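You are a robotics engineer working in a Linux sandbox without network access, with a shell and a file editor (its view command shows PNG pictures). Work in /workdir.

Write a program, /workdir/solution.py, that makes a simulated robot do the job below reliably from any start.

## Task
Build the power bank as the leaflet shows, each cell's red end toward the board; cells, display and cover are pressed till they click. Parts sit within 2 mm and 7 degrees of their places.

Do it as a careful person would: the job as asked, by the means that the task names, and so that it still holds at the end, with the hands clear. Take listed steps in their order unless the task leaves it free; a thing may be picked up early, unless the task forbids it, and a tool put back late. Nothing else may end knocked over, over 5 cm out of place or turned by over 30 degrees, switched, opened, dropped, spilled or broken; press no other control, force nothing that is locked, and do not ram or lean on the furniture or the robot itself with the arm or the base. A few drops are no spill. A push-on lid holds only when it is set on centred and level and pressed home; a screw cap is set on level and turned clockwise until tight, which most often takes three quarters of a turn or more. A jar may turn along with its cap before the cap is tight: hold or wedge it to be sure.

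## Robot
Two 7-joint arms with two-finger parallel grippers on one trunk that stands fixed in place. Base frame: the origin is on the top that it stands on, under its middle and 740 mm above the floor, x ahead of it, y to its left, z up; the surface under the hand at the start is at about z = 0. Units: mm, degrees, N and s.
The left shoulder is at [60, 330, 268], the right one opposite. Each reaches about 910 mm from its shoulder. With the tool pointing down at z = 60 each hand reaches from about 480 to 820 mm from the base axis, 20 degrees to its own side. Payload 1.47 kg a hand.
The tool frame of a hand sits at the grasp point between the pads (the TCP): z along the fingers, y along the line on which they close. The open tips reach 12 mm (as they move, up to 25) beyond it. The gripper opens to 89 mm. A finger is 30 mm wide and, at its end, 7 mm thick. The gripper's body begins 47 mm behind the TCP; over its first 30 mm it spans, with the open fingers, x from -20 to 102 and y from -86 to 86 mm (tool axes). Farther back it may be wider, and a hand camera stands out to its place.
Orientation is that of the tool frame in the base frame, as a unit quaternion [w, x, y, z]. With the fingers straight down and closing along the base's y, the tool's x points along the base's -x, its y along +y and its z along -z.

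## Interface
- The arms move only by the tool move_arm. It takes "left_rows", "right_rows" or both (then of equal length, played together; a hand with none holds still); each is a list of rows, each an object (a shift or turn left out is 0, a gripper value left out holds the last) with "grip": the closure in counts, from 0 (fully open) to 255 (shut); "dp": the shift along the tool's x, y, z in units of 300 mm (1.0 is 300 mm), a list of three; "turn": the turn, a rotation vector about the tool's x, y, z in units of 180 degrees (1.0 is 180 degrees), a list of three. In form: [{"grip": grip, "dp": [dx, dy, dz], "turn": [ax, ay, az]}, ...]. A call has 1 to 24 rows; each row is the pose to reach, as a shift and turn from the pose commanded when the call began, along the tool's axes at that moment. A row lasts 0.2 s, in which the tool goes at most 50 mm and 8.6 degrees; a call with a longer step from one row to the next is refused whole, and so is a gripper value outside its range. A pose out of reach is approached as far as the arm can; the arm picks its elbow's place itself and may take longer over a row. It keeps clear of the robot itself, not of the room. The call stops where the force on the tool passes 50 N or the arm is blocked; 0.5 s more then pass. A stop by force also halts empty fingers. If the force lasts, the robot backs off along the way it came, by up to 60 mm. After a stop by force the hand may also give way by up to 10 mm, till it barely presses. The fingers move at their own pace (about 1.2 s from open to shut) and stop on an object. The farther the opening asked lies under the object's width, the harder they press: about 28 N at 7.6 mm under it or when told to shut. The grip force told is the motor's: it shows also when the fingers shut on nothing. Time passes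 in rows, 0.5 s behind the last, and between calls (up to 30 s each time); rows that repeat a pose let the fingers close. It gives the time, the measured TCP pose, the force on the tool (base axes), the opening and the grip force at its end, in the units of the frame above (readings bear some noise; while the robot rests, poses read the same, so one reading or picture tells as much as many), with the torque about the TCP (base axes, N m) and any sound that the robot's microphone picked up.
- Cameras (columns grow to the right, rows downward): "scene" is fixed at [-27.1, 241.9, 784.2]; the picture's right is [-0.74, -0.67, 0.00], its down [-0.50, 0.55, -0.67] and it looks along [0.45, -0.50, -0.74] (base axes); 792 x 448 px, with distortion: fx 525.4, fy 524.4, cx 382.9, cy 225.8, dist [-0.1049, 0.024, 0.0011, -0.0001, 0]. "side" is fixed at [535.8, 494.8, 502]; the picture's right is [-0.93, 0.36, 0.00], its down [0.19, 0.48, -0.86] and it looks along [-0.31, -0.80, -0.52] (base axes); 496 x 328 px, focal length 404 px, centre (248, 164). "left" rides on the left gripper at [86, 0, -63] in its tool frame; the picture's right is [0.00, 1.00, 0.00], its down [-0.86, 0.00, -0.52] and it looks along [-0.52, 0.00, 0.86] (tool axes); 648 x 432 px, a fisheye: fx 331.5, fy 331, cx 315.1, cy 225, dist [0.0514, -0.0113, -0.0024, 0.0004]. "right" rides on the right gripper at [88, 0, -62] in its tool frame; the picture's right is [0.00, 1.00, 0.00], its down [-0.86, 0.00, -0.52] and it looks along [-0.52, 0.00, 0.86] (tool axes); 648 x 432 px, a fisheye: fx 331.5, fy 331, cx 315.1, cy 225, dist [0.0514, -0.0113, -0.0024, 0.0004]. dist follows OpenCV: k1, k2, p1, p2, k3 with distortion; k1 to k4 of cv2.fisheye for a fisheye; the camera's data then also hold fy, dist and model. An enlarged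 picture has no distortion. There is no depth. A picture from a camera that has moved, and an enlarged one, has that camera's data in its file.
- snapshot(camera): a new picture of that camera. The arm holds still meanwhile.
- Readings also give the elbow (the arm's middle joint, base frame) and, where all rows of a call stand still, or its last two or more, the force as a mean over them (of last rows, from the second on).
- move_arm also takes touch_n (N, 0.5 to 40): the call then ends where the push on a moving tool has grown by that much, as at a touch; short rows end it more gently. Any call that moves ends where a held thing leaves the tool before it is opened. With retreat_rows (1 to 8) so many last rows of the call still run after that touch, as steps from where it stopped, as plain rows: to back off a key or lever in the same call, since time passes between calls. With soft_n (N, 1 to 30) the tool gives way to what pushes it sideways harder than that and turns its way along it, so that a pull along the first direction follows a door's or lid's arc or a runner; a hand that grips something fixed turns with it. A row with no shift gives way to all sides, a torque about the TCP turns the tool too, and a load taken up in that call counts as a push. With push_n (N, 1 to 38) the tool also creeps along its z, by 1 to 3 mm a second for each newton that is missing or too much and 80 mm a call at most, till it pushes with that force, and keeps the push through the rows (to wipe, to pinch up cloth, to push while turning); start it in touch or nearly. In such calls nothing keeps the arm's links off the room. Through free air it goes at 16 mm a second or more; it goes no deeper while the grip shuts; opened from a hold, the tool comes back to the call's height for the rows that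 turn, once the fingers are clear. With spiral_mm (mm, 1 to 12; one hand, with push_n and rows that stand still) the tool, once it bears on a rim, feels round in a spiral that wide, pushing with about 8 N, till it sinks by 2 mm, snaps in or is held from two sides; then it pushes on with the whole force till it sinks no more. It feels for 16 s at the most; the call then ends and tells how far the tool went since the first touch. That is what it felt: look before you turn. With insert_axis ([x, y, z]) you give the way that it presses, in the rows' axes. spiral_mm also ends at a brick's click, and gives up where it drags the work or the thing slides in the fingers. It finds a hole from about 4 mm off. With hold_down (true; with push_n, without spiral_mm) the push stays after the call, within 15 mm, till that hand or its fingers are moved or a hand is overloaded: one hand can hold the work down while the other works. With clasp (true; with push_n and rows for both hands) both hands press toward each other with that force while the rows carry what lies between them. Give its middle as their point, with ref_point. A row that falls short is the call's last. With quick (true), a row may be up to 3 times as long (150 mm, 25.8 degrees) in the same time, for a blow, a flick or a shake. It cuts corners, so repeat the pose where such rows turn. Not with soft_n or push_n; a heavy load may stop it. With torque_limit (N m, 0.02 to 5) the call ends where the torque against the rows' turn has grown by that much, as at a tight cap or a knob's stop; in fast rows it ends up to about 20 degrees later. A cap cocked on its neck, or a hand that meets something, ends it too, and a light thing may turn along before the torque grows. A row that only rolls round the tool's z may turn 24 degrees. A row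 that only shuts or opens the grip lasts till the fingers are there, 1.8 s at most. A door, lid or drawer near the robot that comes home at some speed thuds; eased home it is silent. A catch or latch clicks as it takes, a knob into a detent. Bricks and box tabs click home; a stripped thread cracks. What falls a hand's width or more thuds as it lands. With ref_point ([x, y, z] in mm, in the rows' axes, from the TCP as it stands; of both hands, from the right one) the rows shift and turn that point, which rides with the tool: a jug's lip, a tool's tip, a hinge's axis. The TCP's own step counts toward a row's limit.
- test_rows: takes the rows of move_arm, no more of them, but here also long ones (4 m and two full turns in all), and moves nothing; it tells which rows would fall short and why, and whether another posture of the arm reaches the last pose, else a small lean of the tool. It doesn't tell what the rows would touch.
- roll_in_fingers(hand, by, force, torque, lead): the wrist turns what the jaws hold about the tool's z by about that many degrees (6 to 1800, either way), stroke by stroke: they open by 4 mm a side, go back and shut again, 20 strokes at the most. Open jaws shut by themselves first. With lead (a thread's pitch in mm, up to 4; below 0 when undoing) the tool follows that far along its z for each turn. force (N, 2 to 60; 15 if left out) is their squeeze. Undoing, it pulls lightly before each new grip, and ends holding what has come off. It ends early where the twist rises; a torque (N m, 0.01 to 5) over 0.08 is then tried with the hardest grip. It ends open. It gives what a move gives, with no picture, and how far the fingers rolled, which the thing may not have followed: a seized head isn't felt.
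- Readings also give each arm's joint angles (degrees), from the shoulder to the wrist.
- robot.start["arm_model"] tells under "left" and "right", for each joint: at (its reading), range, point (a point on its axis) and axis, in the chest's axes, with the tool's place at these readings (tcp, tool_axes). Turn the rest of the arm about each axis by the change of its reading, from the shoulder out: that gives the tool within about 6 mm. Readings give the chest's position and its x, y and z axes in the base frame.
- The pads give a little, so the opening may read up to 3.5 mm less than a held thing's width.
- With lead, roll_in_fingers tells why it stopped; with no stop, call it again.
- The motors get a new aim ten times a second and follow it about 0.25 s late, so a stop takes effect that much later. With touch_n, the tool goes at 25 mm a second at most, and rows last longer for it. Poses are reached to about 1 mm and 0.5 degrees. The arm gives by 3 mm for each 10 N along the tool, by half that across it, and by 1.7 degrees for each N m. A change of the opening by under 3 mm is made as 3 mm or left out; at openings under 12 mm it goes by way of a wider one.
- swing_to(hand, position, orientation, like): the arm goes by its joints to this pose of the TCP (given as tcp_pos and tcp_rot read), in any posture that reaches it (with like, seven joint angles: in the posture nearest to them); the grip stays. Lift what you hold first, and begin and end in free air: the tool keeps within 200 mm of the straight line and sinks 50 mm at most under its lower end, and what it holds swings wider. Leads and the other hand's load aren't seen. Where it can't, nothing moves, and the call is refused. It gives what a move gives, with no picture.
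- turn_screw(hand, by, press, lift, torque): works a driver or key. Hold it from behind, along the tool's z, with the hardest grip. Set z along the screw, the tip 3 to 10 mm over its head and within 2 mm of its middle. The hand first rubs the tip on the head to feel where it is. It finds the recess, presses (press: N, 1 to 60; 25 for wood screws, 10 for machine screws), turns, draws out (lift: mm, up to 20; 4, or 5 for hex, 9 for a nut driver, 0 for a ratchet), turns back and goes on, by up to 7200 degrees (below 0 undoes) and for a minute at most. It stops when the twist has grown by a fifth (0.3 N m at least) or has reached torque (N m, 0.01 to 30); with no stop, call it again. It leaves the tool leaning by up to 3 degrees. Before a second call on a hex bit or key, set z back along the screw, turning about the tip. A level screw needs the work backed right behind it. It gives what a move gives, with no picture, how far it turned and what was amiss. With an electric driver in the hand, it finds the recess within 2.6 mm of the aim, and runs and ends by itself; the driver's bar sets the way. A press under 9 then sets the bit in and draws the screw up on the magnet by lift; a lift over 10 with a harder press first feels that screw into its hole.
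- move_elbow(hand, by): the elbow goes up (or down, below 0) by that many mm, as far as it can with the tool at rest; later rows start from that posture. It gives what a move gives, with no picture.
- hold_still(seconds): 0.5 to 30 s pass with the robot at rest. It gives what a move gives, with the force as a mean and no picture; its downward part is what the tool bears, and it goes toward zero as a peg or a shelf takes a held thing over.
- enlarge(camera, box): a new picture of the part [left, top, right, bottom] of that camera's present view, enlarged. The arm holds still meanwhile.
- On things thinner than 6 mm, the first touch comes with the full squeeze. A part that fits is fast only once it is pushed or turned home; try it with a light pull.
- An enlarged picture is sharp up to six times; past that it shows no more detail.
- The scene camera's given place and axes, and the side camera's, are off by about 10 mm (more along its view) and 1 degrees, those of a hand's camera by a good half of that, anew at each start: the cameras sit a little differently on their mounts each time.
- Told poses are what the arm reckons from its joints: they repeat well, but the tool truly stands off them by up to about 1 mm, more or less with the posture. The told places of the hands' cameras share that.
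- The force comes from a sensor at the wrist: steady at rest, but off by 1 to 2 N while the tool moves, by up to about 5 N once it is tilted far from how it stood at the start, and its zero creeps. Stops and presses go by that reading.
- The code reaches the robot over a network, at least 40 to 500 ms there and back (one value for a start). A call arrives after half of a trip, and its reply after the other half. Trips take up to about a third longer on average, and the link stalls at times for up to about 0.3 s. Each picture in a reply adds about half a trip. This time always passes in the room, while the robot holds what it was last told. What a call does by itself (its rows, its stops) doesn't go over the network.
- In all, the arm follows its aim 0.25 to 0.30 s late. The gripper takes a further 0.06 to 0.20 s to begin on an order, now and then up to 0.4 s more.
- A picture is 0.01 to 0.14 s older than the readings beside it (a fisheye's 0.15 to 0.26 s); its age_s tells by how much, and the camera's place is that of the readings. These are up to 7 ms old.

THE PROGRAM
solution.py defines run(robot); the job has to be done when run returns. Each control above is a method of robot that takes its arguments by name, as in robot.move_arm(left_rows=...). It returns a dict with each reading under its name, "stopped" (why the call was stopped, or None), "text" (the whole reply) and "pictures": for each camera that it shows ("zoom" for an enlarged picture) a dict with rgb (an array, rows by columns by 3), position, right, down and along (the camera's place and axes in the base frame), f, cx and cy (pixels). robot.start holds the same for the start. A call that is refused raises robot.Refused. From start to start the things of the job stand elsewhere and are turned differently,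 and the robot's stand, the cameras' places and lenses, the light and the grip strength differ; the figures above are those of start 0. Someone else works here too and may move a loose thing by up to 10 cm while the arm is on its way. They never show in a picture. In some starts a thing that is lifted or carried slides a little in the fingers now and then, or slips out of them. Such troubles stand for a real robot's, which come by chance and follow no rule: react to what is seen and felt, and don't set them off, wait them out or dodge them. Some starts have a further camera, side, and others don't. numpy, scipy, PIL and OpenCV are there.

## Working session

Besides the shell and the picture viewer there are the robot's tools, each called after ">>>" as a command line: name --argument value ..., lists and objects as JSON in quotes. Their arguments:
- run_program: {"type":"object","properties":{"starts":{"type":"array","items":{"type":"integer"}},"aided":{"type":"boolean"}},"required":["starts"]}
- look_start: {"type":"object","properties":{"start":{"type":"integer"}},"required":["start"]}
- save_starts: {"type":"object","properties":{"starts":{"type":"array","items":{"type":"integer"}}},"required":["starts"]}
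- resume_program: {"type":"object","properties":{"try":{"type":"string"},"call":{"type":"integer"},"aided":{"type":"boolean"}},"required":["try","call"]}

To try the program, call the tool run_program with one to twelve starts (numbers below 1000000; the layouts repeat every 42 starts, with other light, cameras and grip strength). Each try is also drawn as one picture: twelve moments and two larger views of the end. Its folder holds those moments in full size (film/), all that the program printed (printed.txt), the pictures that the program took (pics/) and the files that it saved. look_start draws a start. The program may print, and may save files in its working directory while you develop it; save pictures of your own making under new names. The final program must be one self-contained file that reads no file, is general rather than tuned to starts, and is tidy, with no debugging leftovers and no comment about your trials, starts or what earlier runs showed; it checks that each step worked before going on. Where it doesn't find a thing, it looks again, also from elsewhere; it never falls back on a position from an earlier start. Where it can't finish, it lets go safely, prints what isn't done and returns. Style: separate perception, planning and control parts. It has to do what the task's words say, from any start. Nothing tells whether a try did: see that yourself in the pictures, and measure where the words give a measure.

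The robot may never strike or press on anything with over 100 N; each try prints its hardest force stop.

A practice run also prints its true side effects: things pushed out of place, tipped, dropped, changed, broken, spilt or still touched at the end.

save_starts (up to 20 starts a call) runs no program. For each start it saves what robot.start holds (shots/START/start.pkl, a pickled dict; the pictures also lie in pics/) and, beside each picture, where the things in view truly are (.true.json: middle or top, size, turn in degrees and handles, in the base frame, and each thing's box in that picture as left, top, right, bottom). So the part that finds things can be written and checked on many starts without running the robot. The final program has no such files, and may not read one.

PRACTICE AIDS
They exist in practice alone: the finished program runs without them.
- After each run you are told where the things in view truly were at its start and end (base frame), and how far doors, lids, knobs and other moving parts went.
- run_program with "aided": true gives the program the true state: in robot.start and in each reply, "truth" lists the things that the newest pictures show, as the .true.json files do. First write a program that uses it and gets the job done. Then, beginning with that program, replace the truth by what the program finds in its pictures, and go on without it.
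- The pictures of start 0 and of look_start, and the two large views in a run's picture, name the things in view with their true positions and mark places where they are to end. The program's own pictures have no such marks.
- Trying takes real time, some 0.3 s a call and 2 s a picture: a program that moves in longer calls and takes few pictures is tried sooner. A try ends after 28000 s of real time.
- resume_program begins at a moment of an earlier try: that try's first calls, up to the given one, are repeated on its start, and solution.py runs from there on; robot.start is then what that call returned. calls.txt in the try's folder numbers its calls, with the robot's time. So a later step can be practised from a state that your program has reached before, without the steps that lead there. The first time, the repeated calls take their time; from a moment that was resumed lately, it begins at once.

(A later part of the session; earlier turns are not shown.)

```bash
cd /workdir && cat src/a_head.py src/b_parts.py
```

```text
"""Build the power bank: board, display, four cells and cover go into the case.

The parts of this file, in order:
  geometry     rigid transforms
  parts        shapes of the things, each in its own frame
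  perception   finding things by colour, fitting their edges, calibrating a hand camera
  planning     arm kinematics, clearances, choice of grips and postures
  control      moves of one hand, with the checks that go with them
  task         the leaflet's steps, each one checked

Lengths are in mm, angles in degrees. A pose is a 4 x 4 matrix. A part's frame lies in the
middle of its underside (a cell's: in its middle); in the finished power bank all frames are
parallel, with x pointing away from the board's end.
"""
import itertools
from dataclasses import dataclass, field

import cv2
import numpy as np
from scipy import ndimage
from scipy.optimize import least_squares
from scipy.spatial.transform import Rotation


# ======================================================================== geometry

def rot(axis, degrees):
    return Rotation.from_euler(axis, degrees, degrees=True).as_matrix()


def rotvec(vector):
    return Rotation.from_rotvec(vector, degrees=True).as_matrix()


def turn_of(matrix):
    return Rotation.from_matrix(matrix).as_rotvec(degrees=True)


def pose(position=(0, 0, 0), rotation=np.eye(3)):
    result = np.eye(4)
    result[:3, :3], result[:3, 3] = rotation, position
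    return result


def flat_pose(x, y, z, yaw):
    return pose((x, y, z), rot('z', yaw))


def inverse(p):
    return pose(-p[:3, :3].T @ p[:3, 3], p[:3, :3].T)


def apply(p, points):
    return np.asarray(points, float) @ p[:3, :3].T + p[:3, 3]


def shifted(p, shift):
    return pose(p[:3, 3] + shift, p[:3, :3])


def raised(p, height):
    return shifted(p, (0, 0, height))


def nudged(p, step):
    """The pose moved by a shift and a turn, both along its own axes."""
    return p @ pose(step[:3], rotvec(step[3:6]))


def difference(a, b):
    """The shift and turn, along a's axes, that lead from a to b."""
    d = inverse(a) @ b
    return np.r_[d[:3, 3], turn_of(d[:3, :3])]


def distance(a, b):
    return float(np.linalg.norm(a[:3, 3] - b[:3, 3]))


def angle_between(a, b):
    return float(np.linalg.norm(difference(a, b)[3:]))


def yaw_of(p):
    return float(np.degrees(np.arctan2(p[1, 0], p[0, 0])))


def tilt_of(p):
    return float(np.degrees(np.arccos(np.clip(p[2, 2], -1, 1))))


def wrap(degrees):
    return (degrees + 180) % 360 - 180


def unit(v):
    v = np.asarray(v, float)
    return v / np.maximum(np.linalg.norm(v, axis=-1, keepdims=True), 1e-12)


def corners(low, high):
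    return np.array(list(itertools.product(*zip(low, high))), float)


def box_distance(points, frame, low, high):
    """Signed distance of points from a box given in a frame."""
    local = apply(inverse(frame), points)
    out = np.maximum(np.asarray(low) - local, local - np.asarray(high))
    return np.linalg.norm(np.maximum(out, 0), axis=-1) + np.minimum(out.max(axis=-1), 0)


def segment_distance(points, a, b):
    a, b = np.asarray(a, float), np.asarray(b, float)
    share = np.clip((points - a) @ (b - a) / max((b - a) @ (b - a), 1e-9), 0, 1)
    return np.linalg.norm(points - a - share[..., None] * (b - a), axis=-1)


# ======================================================================== parts

# Colour mixes that are higher on the inner side of an edge than on the outer side.
LIGHT = (0.33, 0.34, 0.33)
DARK = (-0.33, -0.34, -0.33)
WHITE = (0.0, 0.5, 0.5)
PALE = (0.0, 0.0, 1.0)
RED = (1.0, -1.0, 0.0)
WARM = (1.0, 0.0, 0.0)
TEAL = (-1.0, 1.0, 0.0)
MAGENTA = (0.5, -1.0, 0.5)
RED_NOT_PURPLE = (0.7, 0.0, -0.7)
NOT_BLUE = (0.5, 0.0, -0.5)


@dataclass
class Edges:
    """Points on a thing's edges, with the way along, the way out and the colour inside."""
    points: np.ndarray
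    along: np.ndarray
    out: np.ndarray
    colour: np.ndarray

    def __getitem__(self, keep):
        return Edges(self.points[keep], self.along[keep], self.out[keep], self.colour[keep])

    def __len__(self):
        return len(self.points)

    @staticmethod
    def join(pieces):
        return Edges(*(np.concatenate([getattr(piece, name) for piece in pieces])
                       for name in ('points', 'along', 'out', 'colour')))

    def facing(self, eye):
        return np.sum((eye - self.points) * self.out, axis=1) > 0


def line(a, b, out, colour, gap=1.0, margin=0.5):
    a, b = np.asarray(a, float), np.asarray(b, float)
    length = np.linalg.norm(b - a)
    count = max(2, int((length - 2 * margin) / gap + 1.437))
    share = np.linspace(margin, length - margin, count)[:, None] / length
    return Edges(a + share * (b - a), *(np.tile(np.asarray(v, float), (count, 1))
                                        for v in (unit(b - a), out, colour)))


def rectangle(xs, ys, z, colour, gap=1.0, margin=0.5, sides='xXyY'):
    """Edges of a level rectangle; x and y name its low sides, X and Y its high ones."""
    (x0, x1), (y0, y1) = sorted(xs), sorted(ys)
    ends = {'x': ((x0, y0), (x0, y1), (-1, 0, 0)), 'X': ((x1, y0), (x1, y1), (1, 0, 0)),
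            'y': ((x0, y0), (x1, y0), (0, -1, 0)), 'Y': ((x0, y1), (x1, y1), (0, 1, 0))}
    return Edges.join([line((*ends[s][0], z), (*ends[s][1], z), ends[s][2], colour, gap, margin)
                       for s in sides])


def silhouette(xs, ys, zs, colour, eye, gap=1.0, margin=0.5, sides='xXyY'):
    """Outline of an upright box: the top of the walls turned away, the foot of the others."""
    foot, top = (rectangle(xs, ys, z, colour, gap, margin, sides) for z in zs)
    return Edges.join([foot[foot.facing(eye)], top[~top.facing(eye)]])


def ring(x, radius, angles, axial, radial, colour):
    """An arc round the x axis whose way out is axial or radial."""
    c, s, ones = np.cos(angles), np.sin(angles), np.ones(len(angles))
    return Edges(np.c_[x * ones, radius * c, radius * s], np.c_[0 * c, -s, c],
                 np.c_[axial * ones, radial * c, radial * s], np.tile(colour, (len(angles), 1)))


@dataclass
class Hold:
    """A way to take a part: across its y (turn 0) or its x (turn 90), the finger tips down to a level."""
    turn: float
    width: float
    levels: tuple
    offsets: tuple
    rolls: tuple = (0,)
    cost: float = 0.0


class Shape:
    """A kind of thing: its box, its edges as seen from an eye, and the walls that hide them."""
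    name, low, high, walls, holds = '', (0, 0, 0), (0, 0, 0), (), ()
    rolls = (0,)    # turns about its x that make no difference to it
    proud = 0.0     # how far over its seat it rests before the click
    drop = 1.5      # how far over that it may be let go

    def edges(self, eye):
        raise NotImplementedError

    def gap(self, points):
        return box_distance(points, np.eye(4), self.low, self.high)

    def outline(self):
        return corners(self.low, self.high)

    @property
    def middle(self):
        return (np.array(self.low) + self.high) / 2


class Case(Shape):
    name, low, high = 'case', (-88.8, -23.5, 0), (88.8, 23.5, 13)
    RIM, DIVIDER, FLOOR = 9.8, 11.9, 2.0
    BAYS, LANES = (-20.8, 50.0), (-11.05, 11.05)
    BOARD_SEAT = pose((-71.55, 0, 7.0))
    COVER_SEAT = pose((0, 0, RIM))
    walls = ([((-89, 21.4, 0), (89, 23.3, 9.4)), ((-89, -23.3, 0), (89, -21.4, 9.4))]
             + [((x - 2.6, -20, 0), (x + 2.6, 20, 11.5)) for x in (-56.3, 14.6, 85.4)]
             + [((x + dx - 3.3, -1.8, 0), (x + dx + 3.3, 1.8, 11)) for x in BAYS for dx in (-23.9, 23.9)])

    holds = (Hold(0, 47, (2.5,), (0, 15, -15, 30, -30)),)

    def __init__(self, content=()):
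        """'content' holds the boxes of what is already built in."""
        self.walls = [*Case.walls, *content]
        self.marks = Edges.join([piece for x in self.BAYS for y in self.LANES for piece in self._marks(x, y)])

    def _marks(self, x, y):
        yield rectangle((x - 30, x - 17.95), (y - 7, y + 7), self.FLOOR, RED, 1.5, 1.5)
        yield rectangle((x + 20.8, x + 28.9), (y - 0.9, y + 0.9), self.FLOOR, WARM, 1.5, 0.6)
        x, y = x - 24.15, y + 0.8
        for sign, tip in ((-1, 'xy'), (1, 'XY')):
            yield rectangle((x + sign * 0.9, x + sign * 4.2), (y - 0.9, y + 0.9), self.FLOOR, WHITE, 1, 0.6,
                            'yY' + tip[0])
            yield rectangle((x - 0.9, x + 0.9), (y + sign * 0.9, y + sign * 4.2), self.FLOOR, WHITE, 1, 0.6,
                            'xX' + tip[1])

    def edges(self, eye):
        outer = Edges.join([silhouette((-88.8, 88.8), (-23.5, 23.5), (1.0, self.RIM), TEAL, eye, gap, 7.5, sides)
                            for gap, sides in ((2, 'yY'), (0.8, 'xX'))])
        inner = rectangle((-86.9, 86.9), (-21.6, 21.6), self.RIM, DARK, 2, 6, 'xyY')
        return Edges.join([self.marks, outer, inner[~inner.facing(eye)]])

    def gap(self, points):
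        solids = [((-88.8, -23.5, 0), (88.8, 23.5, self.RIM)), ((-88.8, -4, 0), (-86, 4, 13)),
                  ((9, -23.5, 0), (20, 23.5, 13)), ((82.8, -23.5, 0), (88.8, 23.5, 13)),
                  ((-58.4, -21, 0), (-53.7, 21, self.DIVIDER))]
        return np.min([box_distance(points, np.eye(4), *solid) for solid in solids], axis=0)

    @classmethod
    def cell_seat(cls, bay, lane):
        return pose((cls.BAYS[bay], cls.LANES[lane], cls.FLOOR + Cell.RADIUS))


class Board(Shape):
    name, low, high = 'board', (-12.5, -18, 0), (12.5, 18, 7)
    DISPLAY_SEAT = pose((4.8, 0, 4.9))
    holds, drop = (Hold(0, 36, (2.6,), (-4, 0)),), 3.0

    def edges(self, eye):
        pieces = []
        for sign, side in ((-1, 'y'), (1, 'Y')):
            pieces.append(rectangle((-12.35, -3.25), (sign * 3.25, sign * 17.95), 6.8, WARM, 0.6, 0.8))
            block = rectangle((-1.7, 12.45), (sign * 14.2, sign * 18), 6.8, DARK, 0.6, 0.8, 'X' + side)
            pieces.append(block[~block.facing(eye)])
        return Edges.join(pieces)


class Display(Shape):
    name, low, high = 'display', (-6, -12, 0), (6, 12, 8)
    holds, proud = (Hold(0, 24, (3.0,), (0,)), Hold(90, 12, (3.0,), (0,), cost=10)), 1.2

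    def edges(self, eye):
        return Edges.join([rectangle((-5, 5), (6.95, 11), 8, RED, 0.5),
                           rectangle((-5, 5), (-11, 6.95), 8, DARK, 0.6, 0.5, 'xXy'),
                           silhouette((-6, 6), (-12, 12), (0.6, 7.66), WARM, eye, 0.8, 0.8)])


class Cell(Shape):
    name, low, high = 'cell', (-32.5, -9.2, -9.2), (32.5, 9.2, 9.2)
    RADIUS = 9.2
    holds = (Hold(0, 18.4, (-4.5, -3.0), (0, 8, -8, 16, -16), (0, 8, -8, 15, -15)),
             Hold(90, 65, (-4.5,), (0, 5, -5, 9, -9), cost=18))
    rolls, proud, drop = (0, 8, -8, 15, -15), 6.0, 8.0

    def gap(self, points):
        return np.maximum(np.abs(points[..., 0]) - 32.5, np.hypot(points[..., 1], points[..., 2]) - self.RADIUS)

    def edges(self, eye):
        bearing = np.arctan2(eye[2], eye[1])
        half = np.arccos(min(1.0, self.RADIUS / max(np.hypot(eye[1], eye[2]), 1e-6)))
        arc = bearing + np.radians(np.linspace(-65, 65, 25))
        pieces = [ring(-22.1, 9.1, arc, 1, 0, RED_NOT_PURPLE)]
        for sign in (-1, 1):
            out = np.array([0, np.cos(bearing + sign * half), np.sin(bearing + sign * half)])
            pieces.append(line(9.1 * out + (-27, 0, 0), 9.1 * out + (31, 0, 0), out, MAGENTA, 1.2))
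            if sign * eye[0] > 34:
                pieces.append(ring(sign * 32, 8.3, arc + np.pi, 0, 1, MAGENTA))
            else:
                pieces.append(ring(sign * 32, 8.3, arc, sign, 0, MAGENTA))
        return Edges.join(pieces)


class Cover(Shape):
    name, low, high = 'cover', (-88.8, -23.5, 0), (88.8, 23.5, 13)
    holds, proud = (Hold(0, 47, (3.5,), (0, 15, -15, 30, -30)),), 1.3

    def edges(self, eye):
        return Edges.join([rectangle((-76.85, -56.85), (-14.95, 14.95), 13, DARK, 0.7, 3)]
                          + [silhouette((-88.8, 88.8), (-23.45, 23.45), (-0.2, 11.65), PALE, eye, gap, 7.5, sides)
                             for gap, sides in ((2, 'yY'), (0.8, 'xX'))])


class Leaflet(Shape):
    """It leans on a stand; its x runs along its foot, its y away from the reader."""
    name, low, high = 'leaflet', (-210, -96.5, 0), (210, 96.5, 265)
    FOOT, UP, OUT = np.array([0, -96.5, 0]), unit((0, 193, 265)), unit((0, -265, 193))

    def gap(self, points):
        return np.maximum(super().gap(points), (points - self.FOOT) @ self.OUT)


@dataclass(eq=False)
class Thing:
    shape: Shape
    pose: np.ndarray

    def gap(self, points):
        return self.shape.gap(apply(inverse(self.pose), points))

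    def outline(self):
        return apply(self.pose, self.shape.outline())

    @property
    def middle(self):
        return apply(self.pose, self.shape.middle)

    @property
    def top(self):
        return float(self.outline()[:, 2].max())
```

```bash
cd /workdir && cat src/d_fit.py
```

```text
# ======================================================================== perception

class Camera:
    """What is known about one camera: how far it truly sits off its told place."""

    def __init__(self):
        self.error = np.zeros(6)
        self.calibrated = False


class View:
    """One picture with its lens and the place it was taken from."""

    def __init__(self, picture, camera):
        self.rgb = np.asarray(picture['rgb'])
        self.camera = camera
        axes = np.stack([picture[name] for name in ('right', 'down', 'along')], axis=1)
        self.told = pose(picture['position'], Rotation.from_matrix(axes).as_matrix())
        self.focal = np.array([picture['f'], picture.get('fy', picture['f'])], float)
        self.centre = np.array([picture['cx'], picture['cy']], float)
        self.model, self.dist = picture.get('model'), picture.get('dist')
        self.size = np.array(self.rgb.shape[1::-1])
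        self.blockers = []
        self._smooth = {}

    @property
    def pose(self):
        return nudged(self.told, self.camera.error)

    def project(self, points, camera_pose=None):
        """Pixels of points; those behind the camera land far outside the picture."""
        local = apply(inverse(self.pose if camera_pose is None else camera_pose), points)
        radius = np.maximum(np.hypot(local[..., 0], local[..., 1]), 1e-9)
        theta = np.arctan2(radius, local[..., 2])
        if self.model == 'fisheye':
            bent = theta * (1 + sum(k * theta ** (2 * i + 2) for i, k in enumerate(self.dist)))
            bent = np.where(theta < 1.4, bent, 9.0)
        else:
            bent = np.tan(np.minimum(theta, 1.4))
            if self.model == 'radial':
                bent = np.where(bent < 1.2, bent * (1 + self.dist[0] * bent ** 2 + self.dist[1] * bent ** 4), 9.0)
        return local[..., :2] * (bent / radius)[..., None] * self.focal + self.centre

    def inside(self, pixels, margin=0):
        return np.all((pixels >= margin) & (pixels <= self.size - 1 - margin), axis=-1)

    def pixels_per_mm(self, point):
        return self.focal[0] / np.linalg.norm(np.asarray(point) - self.told[:3, 3])

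    def smooth(self, sigma):
        sigma = round(float(sigma), 1)
        if sigma not in self._smooth:
            self._smooth[sigma] = cv2.GaussianBlur(self.rgb.astype(np.float32), (0, 0), sigma)
        return self._smooth[sigma]

    def sample(self, pixels, sigma=0.6):
        flat = np.clip(pixels, -9, 3000).astype(np.float32).reshape(len(pixels), -1, 2)
        values = cv2.remap(self.smooth(sigma), flat[..., 0], flat[..., 1], cv2.INTER_LINEAR,
                           borderMode=cv2.BORDER_REPLICATE)
        return values.reshape(*pixels.shape[:-1], 3)

    def hidden(self, points, boxes=()):
        """Which points lie behind the fingers or behind one of the (frame, low, high) boxes."""
        result = np.zeros(points.shape[:-1], bool)
        eye = self.pose[:3, 3]
        for frame, low, high in [*self.blockers, *boxes]:
            to_box = inverse(frame)
            start, way = apply(to_box, eye), (points - eye) @ to_box[:3, :3].T
            way = np.where(np.abs(way) < 1e-9, 1e-9, way)
            a, b = (np.asarray(low) - start) / way, (np.asarray(high) - start) / way
            enter, leave = np.minimum(a, b).max(axis=-1), np.maximum(a, b).min(axis=-1)
            result |= (enter < leave) & (enter < 1) & (leave > 0)
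        return result


def visible_edges(view, shape, place):
    """The edges of a shape that a view can show, their pixels and the outward normals there."""
    edges = shape.edges(apply(inverse(place), view.pose[:3, 3]))
    points = apply(place, edges.points)
    keep = view.inside(view.project(points), 5) & ~view.hidden(points, [(place, *b) for b in shape.walls])
    edges = edges[keep]
    pixels, ahead, outside = (view.project(apply(place, edges.points + step))
                              for step in (0, 0.2 * edges.along, 0.2 * edges.out))
    normals = unit(ahead - pixels)[:, ::-1] * (1, -1)
    normals *= np.sign(np.sum(normals * (outside - pixels), axis=1))[:, None]
    return edges, pixels, normals


@dataclass
class Matches:
    """Model points paired with the picture's edges; 'asked' counts the unpaired ones too."""
    view: View
    points: np.ndarray
    pixels: np.ndarray
    normals: np.ndarray
    weights: np.ndarray
    asked: int

    def gaps(self, place, camera_pose=None):
        seen = self.view.project(apply(place, self.points), camera_pose)
        return np.sum((seen - self.pixels) * self.normals, axis=1)


def match_edges(view, shape, place, reach):
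    """Seek each visible edge across its length, up to 'reach' mm from where it is expected."""
    edges, pixels, normals = visible_edges(view, shape, place)
    if not len(edges):
        return Matches(view, edges.points, pixels, normals, np.zeros(0), 0)
    span = max(2.5, reach * view.pixels_per_mm(place[:3, 3]))
    offsets = np.arange(-np.ceil(span) - 3, np.ceil(span) + 3.1, 0.5)
    tangents = normals[:, ::-1] * (1, -1)
    grid = (pixels[:, None, None] + offsets[None, :, None, None] * normals[:, None, None]
            + np.array([-1.5, 0, 1.5])[None, None, :, None] * tangents[:, None, None])
    profile = np.einsum('nktc,nc->nk', view.sample(grid), edges.colour) / 3
    drop = -5 * ndimage.gaussian_filter1d(profile, 1.6, axis=1, order=1, mode='nearest')
    peak = (drop >= np.roll(drop, 1, 1)) & (drop > np.roll(drop, -1, 1)) & (np.abs(offsets) <= span)
    merit = np.where(peak, np.maximum(drop, 0) * np.exp(-(offsets / span) ** 2), 0)
    rows, best = np.arange(len(edges)), np.clip(merit.argmax(axis=1), 1, len(offsets) - 2)
    before, top, after = (drop[rows, best + k] for k in (-1, 0, 1))
    where = offsets[best] + 0.25 * (before - after) / np.minimum(before - 2 * top + after, -1e-6)
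    found = (merit[rows, best] > 0) & (top > 5)
    return Matches(view, edges.points[found], (pixels + where[:, None] * normals)[found],
                   normals[found], np.sqrt(np.minimum(top[found] / 25, 1)), len(edges))


@dataclass
class Fit:
    """A fitted pose; 'quality' is the share of the visible edges that lie where they should."""
    pose: np.ndarray
    quality: float
    count: int

    def good(self, quality=0.6, count=40):
        return self.quality >= quality and self.count >= count


def search(view, shape, start, span, turn, step=1.0):
    """The pose near 'start' (shifted along its x and y, turned about its z) with the best edges."""
    edges, _, normals = visible_edges(view, shape, start)
    if len(edges) < 12:
        return start
    every = slice(None, None, 1 + len(edges) // 160)
    edges, normals = edges[every], normals[every]
    turn_step = np.degrees(step / np.abs(edges.points[:, :2]).max())
    steps = [np.arange(-int(np.ceil(limit / size)), int(np.ceil(limit / size)) + 1) * size
             for limit, size in zip((*np.broadcast_to(span, 2), turn), (step, step, turn_step))]
    shifts = np.array([(x, y, 0) for x in steps[0] for y in steps[1]])
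    width = max(1.0, 0.7 * step * view.pixels_per_mm(start[:3, 3]))
    best = (-np.inf, start)
    for yaw in steps[2]:
        pixels = view.project(apply(start, shifts[:, None] + edges.points @ rot('z', yaw).T))
        drop = np.einsum('snc,nc->sn', view.sample(pixels - width * normals, 0.6 * width)
                         - view.sample(pixels + width * normals, 0.6 * width), edges.colour)
        score = np.maximum(np.tanh(drop / 35), -0.3).mean(axis=1)
        if score.max() > best[0]:
            best = (score.max(), start @ pose(shifts[score.argmax()], rot('z', yaw)))
    return best[1]


def edge_system(matches, place, reach, move):
    """Weighted gaps (mm) of matched edges and their slopes; move(step) gives part and camera pose."""
    scale = matches.view.pixels_per_mm(place[:3, 3])
    gaps = matches.gaps(*move(np.zeros(6))) / scale
    slopes = np.stack([(matches.gaps(*move(1e-3 * e)) / scale - gaps) / 1e-3 for e in np.eye(6)], axis=1)
    weights = matches.weights / np.sqrt(1 + (gaps / max(0.3 * reach, 0.5 / scale)) ** 2)
    weights = weights * np.sqrt(30 / max(len(gaps), 30)) / max(0.06, 0.3 / scale)
    return gaps * weights, slopes * weights[:, None]


def refine(view, shape, start, spread, prior=None, reaches=(1.6, 1.0, 0.6, 0.4)):
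    """Fit a pose to the edges; 'spread' tells how far it may lie from 'prior' along each axis."""
    place, prior, stiffness = start, start if prior is None else prior, 1 / np.asarray(spread, float)
    for reach in reaches:
        matches = match_edges(view, shape, place, reach)
        if len(matches.points) < 10:
            return Fit(place, 0.0, matches.asked)
        for _ in range(3):
            gaps, slopes = edge_system(matches, place, reach, lambda step: (nudged(place, step), None))
            step = np.linalg.lstsq(np.vstack([slopes, np.diag(stiffness)]),
                                   -np.r_[gaps, stiffness * difference(prior, place)], rcond=None)[0]
            place = nudged(place, step)
    matches = match_edges(view, shape, place, reaches[-1])
    tolerance = max(0.9, 0.25 * view.pixels_per_mm(place[:3, 3]))
    return Fit(place, np.sum(np.abs(matches.gaps(place)) < tolerance) / max(matches.asked, 1), matches.asked)


def locate(view, shape, guess, span, turn, spread):
    """Search within 'span' mm and 'turn' degrees of a guess, then fit."""
    start = guess
    if np.max(span) > 5:
        start = search(view, shape, start, span, turn, 2.0)
        span, turn = 2.0, min(turn, np.degrees(2.0 / max(shape.high[:2])))
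    return refine(view, shape, search(view, shape, start, span, turn, 0.7), spread)


def calibrate(camera, sightings):
    """Set a hand camera's error so that all (view, fitted pose) of one resting thing agree."""
    seen = [(view.told, inverse(view.pose) @ place) for view, place in sightings]

    def residuals(x):
        common = nudged(sightings[0][1], x[6:])
        gaps = [difference(common, nudged(told, x[:6]) @ relative) / (0.3, 0.3, 0.3, 0.15, 0.15, 0.08)
                for told, relative in seen]
        return np.r_[np.concatenate(gaps), x[:3] / 6, x[3:6] / 0.8]

    solution = least_squares(residuals, np.r_[camera.error, np.zeros(6)], loss='soft_l1', f_scale=1.5)
    camera.error = solution.x[:6]
    return nudged(sightings[0][1], solution.x[6:]), float(np.sqrt(np.mean(solution.fun[:-6] ** 2)))
```

```bash
cd /workdir && cat src/f_arm.py src/g_plan.py src/h_grips.py
```

```text
# ======================================================================== planning

class Arm:
    """Kinematics of one arm. Joint angles come in batches, one posture a row."""

    def __init__(self, start, side):
        model = start['arm_model'][side]
        chest = pose(start['chest position'], np.array(start['chest axes']).T)
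        points, axes = apply(chest, model['point']), unit(model['axis']) @ chest[:3, :3].T
        tool = chest @ pose(model['tcp'], Rotation.from_matrix(np.array(model['tool_axes']).T).as_matrix())
        self.limits = np.array(model['range'], float)
        self._set_chain(points, axes, tool)
        links = self.links(-np.array([model['at']], float))[0]
        self._set_chain(np.array([apply(link, p) for link, p in zip(links, points)]),
                        np.array([link[:3, :3] @ a for link, a in zip(links, axes)]), links[6] @ tool)
        self.shoulder = self.points[0]
        self.signs = np.sign(self.axes[:, 1] + self.axes[:, 2])

    def _set_chain(self, points, axes, tool):
        self.points, self.axes, self.tool = points, axes, tool
        self._twists = np.zeros((7, 4, 4))
        for twist, p, (x, y, z) in zip(self._twists, points, axes):
            twist[:3, :3] = (0, -z, y), (z, 0, -x), (-y, x, 0)
            twist[:3, 3] = -twist[:3, :3] @ p
        self._squares = self._twists @ self._twists

    def links(self, angles):
        """How each link has moved from where it is when all joints read zero."""
        a = np.radians(angles)[..., None, None]
        result = np.eye(4) + np.sin(a) * self._twists + (1 - np.cos(a)) * self._squares
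        for joint in range(1, 7):
            result[:, joint] = result[:, joint - 1] @ result[:, joint]
        return result

    def tools(self, angles):
        return self.links(angles)[:, 6] @ self.tool

    def step(self, angles, targets, damping=1e-4):
        """One least joint step toward the tool poses, as the arm takes it; and the gaps before it."""
        links = self.links(angles)
        tools = links[:, 6] @ self.tool
        axes = np.einsum('njab,jb->nja', links[..., :3, :3], self.axes)
        points = np.einsum('njab,jb->nja', links[..., :3, :3], self.points) + links[..., :3, 3]
        slopes = np.concatenate([np.cross(axes, tools[:, None, :3, 3] - points) / 300, axes], axis=2)
        turns = Rotation.from_matrix(targets[:, :3, :3] @ tools[:, :3, :3].transpose(0, 2, 1)).as_rotvec()
        gaps = np.c_[(targets[:, :3, 3] - tools[:, :3, 3]) / 300, turns]
        normal = slopes.transpose(0, 2, 1) @ slopes + damping * np.eye(6)
        change = np.degrees(slopes @ np.linalg.solve(normal, gaps[..., None]))[..., 0]
        change *= 30 / np.maximum(np.abs(change).max(axis=1, keepdims=True), 30)
        return angles + change, 300 * np.linalg.norm(gaps, axis=1)

    def solve(self, seeds, targets, rounds=25):
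        """Postures near the seeds that reach the tool poses, and which of them do."""
        angles = np.array(seeds, float)
        targets = np.broadcast_to(targets, (len(angles), 4, 4))
        for _ in range(rounds):
            angles, gaps = self.step(angles, targets, 2e-3)
            angles[:, ::2] = wrap(angles[:, ::2])
        return angles, gaps < 0.5

    def room_to_limits(self, angles):
        return np.minimum(angles - self.limits[:, 0], self.limits[:, 1] - angles).min(axis=-1)

    def follow(self, angles, paths):
        """The postures along paths of tool poses (path, step, 4, 4), and which paths the arm can keep to."""
        postures, kept = np.empty((*paths.shape[:2], 7)), np.ones(len(paths), bool)
        angles = np.broadcast_to(angles, (len(paths), 7))
        for index in range(paths.shape[1]):
            after, gaps = self.step(self.step(angles, paths[:, index])[0], paths[:, index])
            kept &= (gaps < 3) & (np.abs(after - angles).max(axis=1) < 22)
            postures[:, index] = angles = after
        return postures, kept


def spheres_along(a, b, radius, count):
    return np.c_[np.linspace(a, b, count), np.full(count, radius)]


# Spheres round the links, by link, from the shoulder with all joints at zero.
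LINK_SPHERES = {0: spheres_along((0, 0, -250), (0, 0, 0), 50, 7),
                1: np.r_[spheres_along((0, 65, 0), (0, 65, 130), 52, 4), [(0, 0, 170, 50)]],
                2: spheres_along((10, 0, 220), (52, 0, 293), 52, 2),
                3: np.r_[spheres_along((52, -70, 293), (0, -65, 370), 52, 2), [(-25, -20, 430, 52)]],
                4: [(-25, 0, 500, 46), (-25, -35, 570, 44), (-25, -35, 635, 42)],
                5: [(-25, 0, 635, 42), (-63, 0, 645, 46), (-101, 0, 635, 46), (-101, 0, 690, 42)]}
DOWN = np.diag([-1.0, 1.0, -1.0])
OPEN = 89.0


def tip_reach(width):
    """How far the finger tips reach beyond the TCP; they swing on an arc."""
    return np.sqrt(55 ** 2 - (width / 2 - 9) ** 2) - 30.05


def hand_spheres(width):
    """Points on the fingers and spheres round the rest of the hand, in the tool frame."""
    half, tip = width / 2, tip_reach(width)
    one_side = [(x, half + y, tip + z, 0) for x in np.linspace(-15, 15, 5) for y, z in ((0, 0), (7, 0))]
    one_side += [(x, half + 13, tip + z, 0) for x in (-15, 0, 15) for z in (-11, -30)]
    one_side += [(0, half + 17, tip - 48, 17), (0, 39 + 0.37 * width, -36 - 0.33 * width, 18),
                 (0, 24, -72, 33), (0, 10, -115, 39)]
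    middle = [(0, 0, -172, 55), (-40, 0, -94, 26), (-40, 0, -112, 26), (94, 0, -81, 22), (65, 0, -115, 12)]
    return np.r_[one_side, np.multiply(one_side, (1, -1, 1, 1)), middle]


def course_of(tool):
    """A tool pose as position, heading and lean (about the base's x and y), which blend well."""
    axis = np.cross((0, 0, -1), tool[:3, 2])
    lean = unit(axis) * np.degrees(np.arctan2(np.linalg.norm(axis), -tool[2, 2]))
    return np.r_[tool[:3, 3], yaw_of(rotvec(-lean) @ tool[:3, :3] @ DOWN), lean[:2]]


def poses_of(courses):
    courses = np.atleast_2d(courses)
    result = np.tile(np.eye(4), (len(courses), 1, 1))
    result[:, :3, :3] = rotvec(courses[:, [4, 5, 3]] * (1, 1, 0)) @ rotvec(courses[:, [3]] * (0, 0, 1)) @ DOWN
    result[:, :3, 3] = courses[:, :3]
    return result


def path_through(courses, stride=30.0, turn=7.0):
    """Tool poses, one a row, from the first course through the others."""
    steps = [courses[0]]
    for a, b in zip(courses, courses[1:]):
        count = max(np.linalg.norm((b - a)[:3]) / stride, np.linalg.norm((b - a)[3:]) / turn)
        steps.extend(np.linspace(a, b, int(np.ceil(count - 1e-3)) + 1)[1:])
    return poses_of(np.array(steps))


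def straight_path(start, goal, stride=30.0):
    a, b = course_of(start), course_of(goal)
    b[3] = a[3] + wrap(b[3] - a[3])
    return path_through([a, b], stride)


@dataclass
class Load:
    """What moves with the tool: the fingers' opening and perhaps a part, placed in the tool frame."""
    width: float
    shape: Shape = None
    place: np.ndarray = None

    def spheres(self):
        points = np.zeros((0, 3)) if self.shape is None else apply(self.place, self.shape.outline())
        return np.r_[hand_spheres(self.width), np.c_[points, np.zeros(len(points))]]


class Room:
    """The bench with its walls, the robot's own stand, and the things on the bench."""
    SIDE_WALL = -500.0
    LOW, HIGH = np.array([20.0, SIDE_WALL]), np.array([680.0, 240.0])

    def __init__(self, own_base, other_base):
        self.own_base, self.other_base = own_base[:2], other_base[:2]
        self.leaflet = None

    def gap(self, points):
        """Distance of points from all that stands fast, but for the table top and the arm in use."""
        x, y, z = np.moveaxis(points, -1, 0)
        gaps = [y - self.SIDE_WALL - 3,
                np.maximum(np.hypot(x, y) - 62, z - 80),
                box_distance(points, np.eye(4), (-92, -36, 72), (92, 36, 122)),
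                segment_distance(points, (0, 0, 110), (-170, 0, 820)) - 28,
                np.linalg.norm(points[..., :2] - self.other_base, axis=-1) - 125,
                np.maximum(self.other_base[1] - 45 - y, 320 - z)]
        if self.leaflet is None:
            return np.min([*gaps, np.maximum(440 - x, z - 275), 600 - x], axis=0)
        back_wall = self.leaflet.pose[0, 3] + Leaflet.high[1] - 45 * (z > 240)
        return np.min([*gaps, self.leaflet.gap(points) - 5, back_wall - x], axis=0)

    def base_gap(self, points):
        return np.maximum(np.linalg.norm(points[..., :2] - self.own_base, axis=-1) - 68, points[..., 2] - 18)


class Planner:
    """Finds ways on which the arm, the hand and what it holds stay clear of everything."""
    HUB = np.array([330.0, -130.0, 200.0])
    SWIVELS = (30, 5, 55)
    JOINT_MARGINS = np.array([10, 10, 10, 10, 10, 10, 9])

    def __init__(self, arm, room):
        self.arm, self.room = arm, room
        self.owners = np.array([link for link, group in LINK_SPHERES.items() for _ in group])
        spheres = np.concatenate(list(LINK_SPHERES.values()))
        self.centres, self.radii = spheres[:, :3] + arm.shoulder, spheres[:, 3]

    # ---- clearances; each is a margin that must not fall below zero

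    def hand_margins(self, tools, load, things):
        """Margins of the hand's spheres at tool poses (..., 4, 4), and their places."""
        spheres = load.spheres()
        points = spheres[:, :3] @ np.swapaxes(tools[..., :3, :3], -1, -2) + tools[..., None, :3, 3]
        gaps = np.minimum(self.room.gap(points), self.room.base_gap(points))
        hand = np.arange(len(spheres)) < len(hand_spheres(load.width))
        low = hand & (points[..., 2] - spheres[:, 3] < 60)
        if low.any():
            near = points[low]
            gaps[low] = np.min([gaps[low], near[:, 2] - 1.2, *(thing.gap(near) - 0.8 for thing in things)], axis=0)
        return gaps - spheres[:, 3] + 4 * ~hand, points

    def margins(self, postures, load, things):
        """Margins of the joints, the links and the hand in postures (n, 7)."""
        links = self.arm.links(postures)
        hand, points = self.hand_margins(links[:, 6] @ self.arm.tool, load, things)
        moved = links[:, self.owners]
        centres = np.einsum('nsab,sb->nsa', moved[..., :3, :3], self.centres) + moved[..., :3, 3]
        inner, outer = self.owners <= 1, self.owners >= 5
        walls = (self.room.gap(centres) - self.radii - np.where(self.owners <= 3, 20, 8))[:, self.owners > 0]
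        ends = np.concatenate([points, centres[:, outer]], axis=1)
        sizes = np.r_[load.spheres()[:, 3], self.radii[outer]]
        own = np.min([np.linalg.norm(ends - centre[:, None], axis=-1) - radius for centre, radius
                      in zip(centres[:, inner].swapaxes(0, 1), self.radii[inner])], axis=0) - sizes - 14
        joints = np.minimum(postures - self.arm.limits[:, 0], self.arm.limits[:, 1] - postures)
        return np.concatenate([hand, walls, own, joints - self.JOINT_MARGINS], axis=1)

    def first_clear(self, angles, paths, load, things=(), slack=0.0):
        """The first of the paths that is clear and the posture at its end, or None.

        A margin that is short already at the start must not grow shorter."""
        length = max(map(len, paths))
        postures, kept = self.arm.follow(angles, np.array([p[np.minimum(np.arange(length), len(p) - 1)]
                                                           for p in paths]))
        kept &= self.arm.room_to_limits(postures).min(axis=1) > 0
        for path, along in zip(itertools.compress(paths, kept), postures[kept]):
            margins = self.margins(along[:len(path)], load, things)
            if np.all(margins >= np.minimum(margins[0] - 0.5, -slack)):
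                return path, along[-1]
        return None

    # ---- ways through free air

    def lifted(self, tool, load, height):
        spheres = load.spheres()
        lowest = np.min(apply(tool, spheres[:, :3])[:, 2] - spheres[:, 3])
        return course_of(raised(tool, max(0.0, height - lowest)))

    def way(self, angles, start, goal, load, things, slack=0.0):
        """A clear path to the goal: up, across (straight or by the middle of the bench), down."""
        height = max([32.0, *(thing.top + 9 for thing in things)])
        begin, a, b, end = course_of(start), self.lifted(start, load, height), \
            self.lifted(goal, load, height), course_of(goal)
        short = wrap(b[3] - a[3])
        paths = [[], []]
        for turn in (short, short - np.copysign(360, short)):
            b[3] = end[3] = a[3] + turn
            paths[0].append(path_through([begin, a, b, end]))
            for shares in ((0.5, 0.5), (0, 1), (1, 1), (0, 0)):
                middle = [np.r_[self.HUB[:2], max(a[2], b[2]), a[3] + share * turn, 0, 0] for share in shares]
                paths[1].append(path_through([begin, a, *middle, b, end]))
        return (self.first_clear(angles, paths[0], load, things, slack)
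                or self.first_clear(angles, paths[1], load, things, slack))

    def rehearse(self, angles, start, moves):
        """Whether the arm can make these moves, one after the other, from a posture."""
        for move in moves:
            if move.free:
                found = self.way(angles, start, move.goal, move.load, move.things)
            else:
                found = self.first_clear(angles, [straight_path(start, move.goal, 12.0)], move.load, move.things)
            if found is None:
                return False
            angles, start = found[1], move.goal
        return True

    def seeds(self, tools, swivel):
        """Rough postures for tool poses, with the elbow swung away from the wall."""
        away = tools[:, :3, 3] - self.arm.shoulder
        bearing = np.degrees(np.arctan2(away[:, 1], away[:, 0]))
        heading = np.degrees(np.arctan2(-tools[:, 1, 0], -tools[:, 0, 0]))
        angles = np.tile([0.0, 5, swivel, 125, 0, 55, 0], (len(tools), 1))
        angles[:, 0], angles[:, 6] = bearing - swivel, wrap(180 + bearing - heading)
        return angles * self.arm.signs

    def reachable(self, tools, load):
        """Which tool poses some clear posture reaches."""
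        result = np.zeros(len(tools), bool)
        for swivel in self.SWIVELS:
            rest = np.flatnonzero(~result)
            if len(rest):
                angles, reached = self.arm.solve(self.seeds(tools[rest], swivel), tools[rest])
                result[rest] = reached & (self.margins(angles, load, ()).min(axis=1) >= 0)
        return result

    def hub_postures(self):
        bearing = np.degrees(np.arctan2(*(self.HUB - self.arm.shoulder)[1::-1]))
        tool = poses_of(np.r_[self.HUB, 180 + bearing, 0, 0])
        return [self.arm.solve(self.seeds(tool, swivel), tool)[0][0] for swivel in self.SWIVELS]


@dataclass
class Move:
    """One move of a plan: through free air, or straight."""
    goal: np.ndarray
    load: Load
    things: tuple = ()
    free: bool = False


@dataclass
class Grip:
    """A tool pose that takes a part, and where the part then is in the tool frame."""
    hold: Hold
    tool: np.ndarray
    place: np.ndarray
    opening: float
    cost: float

    @property
    def hover(self):
        return nudged(self.tool, (0, 0, -60, 0, 0, 0))


def all_grips(thing):
    """Every grip of a thing, the plainest first."""
    grips = []
    for hold in thing.shape.holds:
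        back = pose((0, 0, -tip_reach(hold.width)))
        for pitch, flip in itertools.product((0, 10, -10, 20, -20, 30, -30), (0, 180)):
            lean, across = rot('y', pitch), rot('z', hold.turn)
            rotation = across @ lean @ rot('z', flip) @ DOWN
            # A leaning finger holds with its lower corner, which therefore comes near the middle.
            corner = 15 * np.sign(pitch) * (max(0.3, 1 - abs(pitch) / 30) * np.eye(3)[0] - lean[:, 0])
            sink = 0.07 * abs(pitch) * (thing.shape.low[2] < 0)
            for roll in hold.rolls:
                part = thing.pose @ pose(rotation=rot('x', roll))
                for (rank, level), offset in itertools.product(enumerate(hold.levels), hold.offsets):
                    tool = pose(across @ (corner + (offset, 0, level - sink)), rotation) @ back
                    cost = hold.cost + 0.4 * abs(offset - hold.offsets[0]) + 0.6 * abs(pitch) + abs(roll) + 5 * rank
                    grips += [Grip(hold, part @ tool, inverse(tool), hold.width + 2 * play, cost + extra)
                              for play, extra in ((5.5, 0), (2.7, 7))]
    return sorted(grips, key=lambda grip: grip.cost)


def clear_grips(planner, thing, others):
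    """The grips for which the hand has room and which the arm reaches."""
    grips, result = all_grips(thing), []
    for opening in {grip.opening for grip in grips}:
        group, load = [grip for grip in grips if grip.opening == opening], Load(opening)
        margins = planner.hand_margins(np.array([grip.tool for grip in group]), load, others)[0]
        group = list(itertools.compress(group, margins.min(axis=1) >= 0))
        if group:
            result += itertools.compress(group, planner.reachable(np.array([grip.tool for grip in group]), load))
    return sorted(result, key=lambda grip: grip.cost)


def release_width(width):
    return width + 4.5


def releases(planner, load, seat, things):
    """Tool poses from which the held part can be let go onto its seat, each with the fall that is left."""
    shape, found = load.shape, []
    falls = np.arange(0, shape.drop + 0.1, 0.5)
    for roll in shape.rolls:
        tools = np.array([seat @ pose((0, 0, shape.proud + fall), rot('x', roll)) @ inverse(load.place)
                          for fall in falls])
        clear = planner.hand_margins(tools, Load(release_width(load.width)), things)[0].min(axis=1) >= 0
        if clear.any():
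            found.append((falls[clear][0] + 0.17 * abs(roll), tools[clear][0], falls[clear][0]))
    return [entry[1:] for entry in sorted(found, key=lambda entry: entry[0])]


def transfer_moves(thing, grip, release, others):
    """The moves that take a thing by a grip and bring it to where it is let go."""
    empty, held = Load(grip.opening), Load(grip.hold.width, thing.shape, grip.place)
    return [Move(grip.hover, empty, (thing, *others), free=True), Move(grip.tool, empty, others),
            Move(raised(release, 40), held, others, free=True), Move(release, held, others)]


def press_poses(point, heading):
    """Tool poses that put the shut finger tips on a point given as a pose, the least turned first."""
    return [point @ pose(rotation=rot('z', heading - yaw_of(point) + turn) @ DOWN) @ pose((0, 0, -tip_reach(0)))
            for turn in (0, 30, -30, 60, -60, 90, -90, 135, -135, 180)]
```

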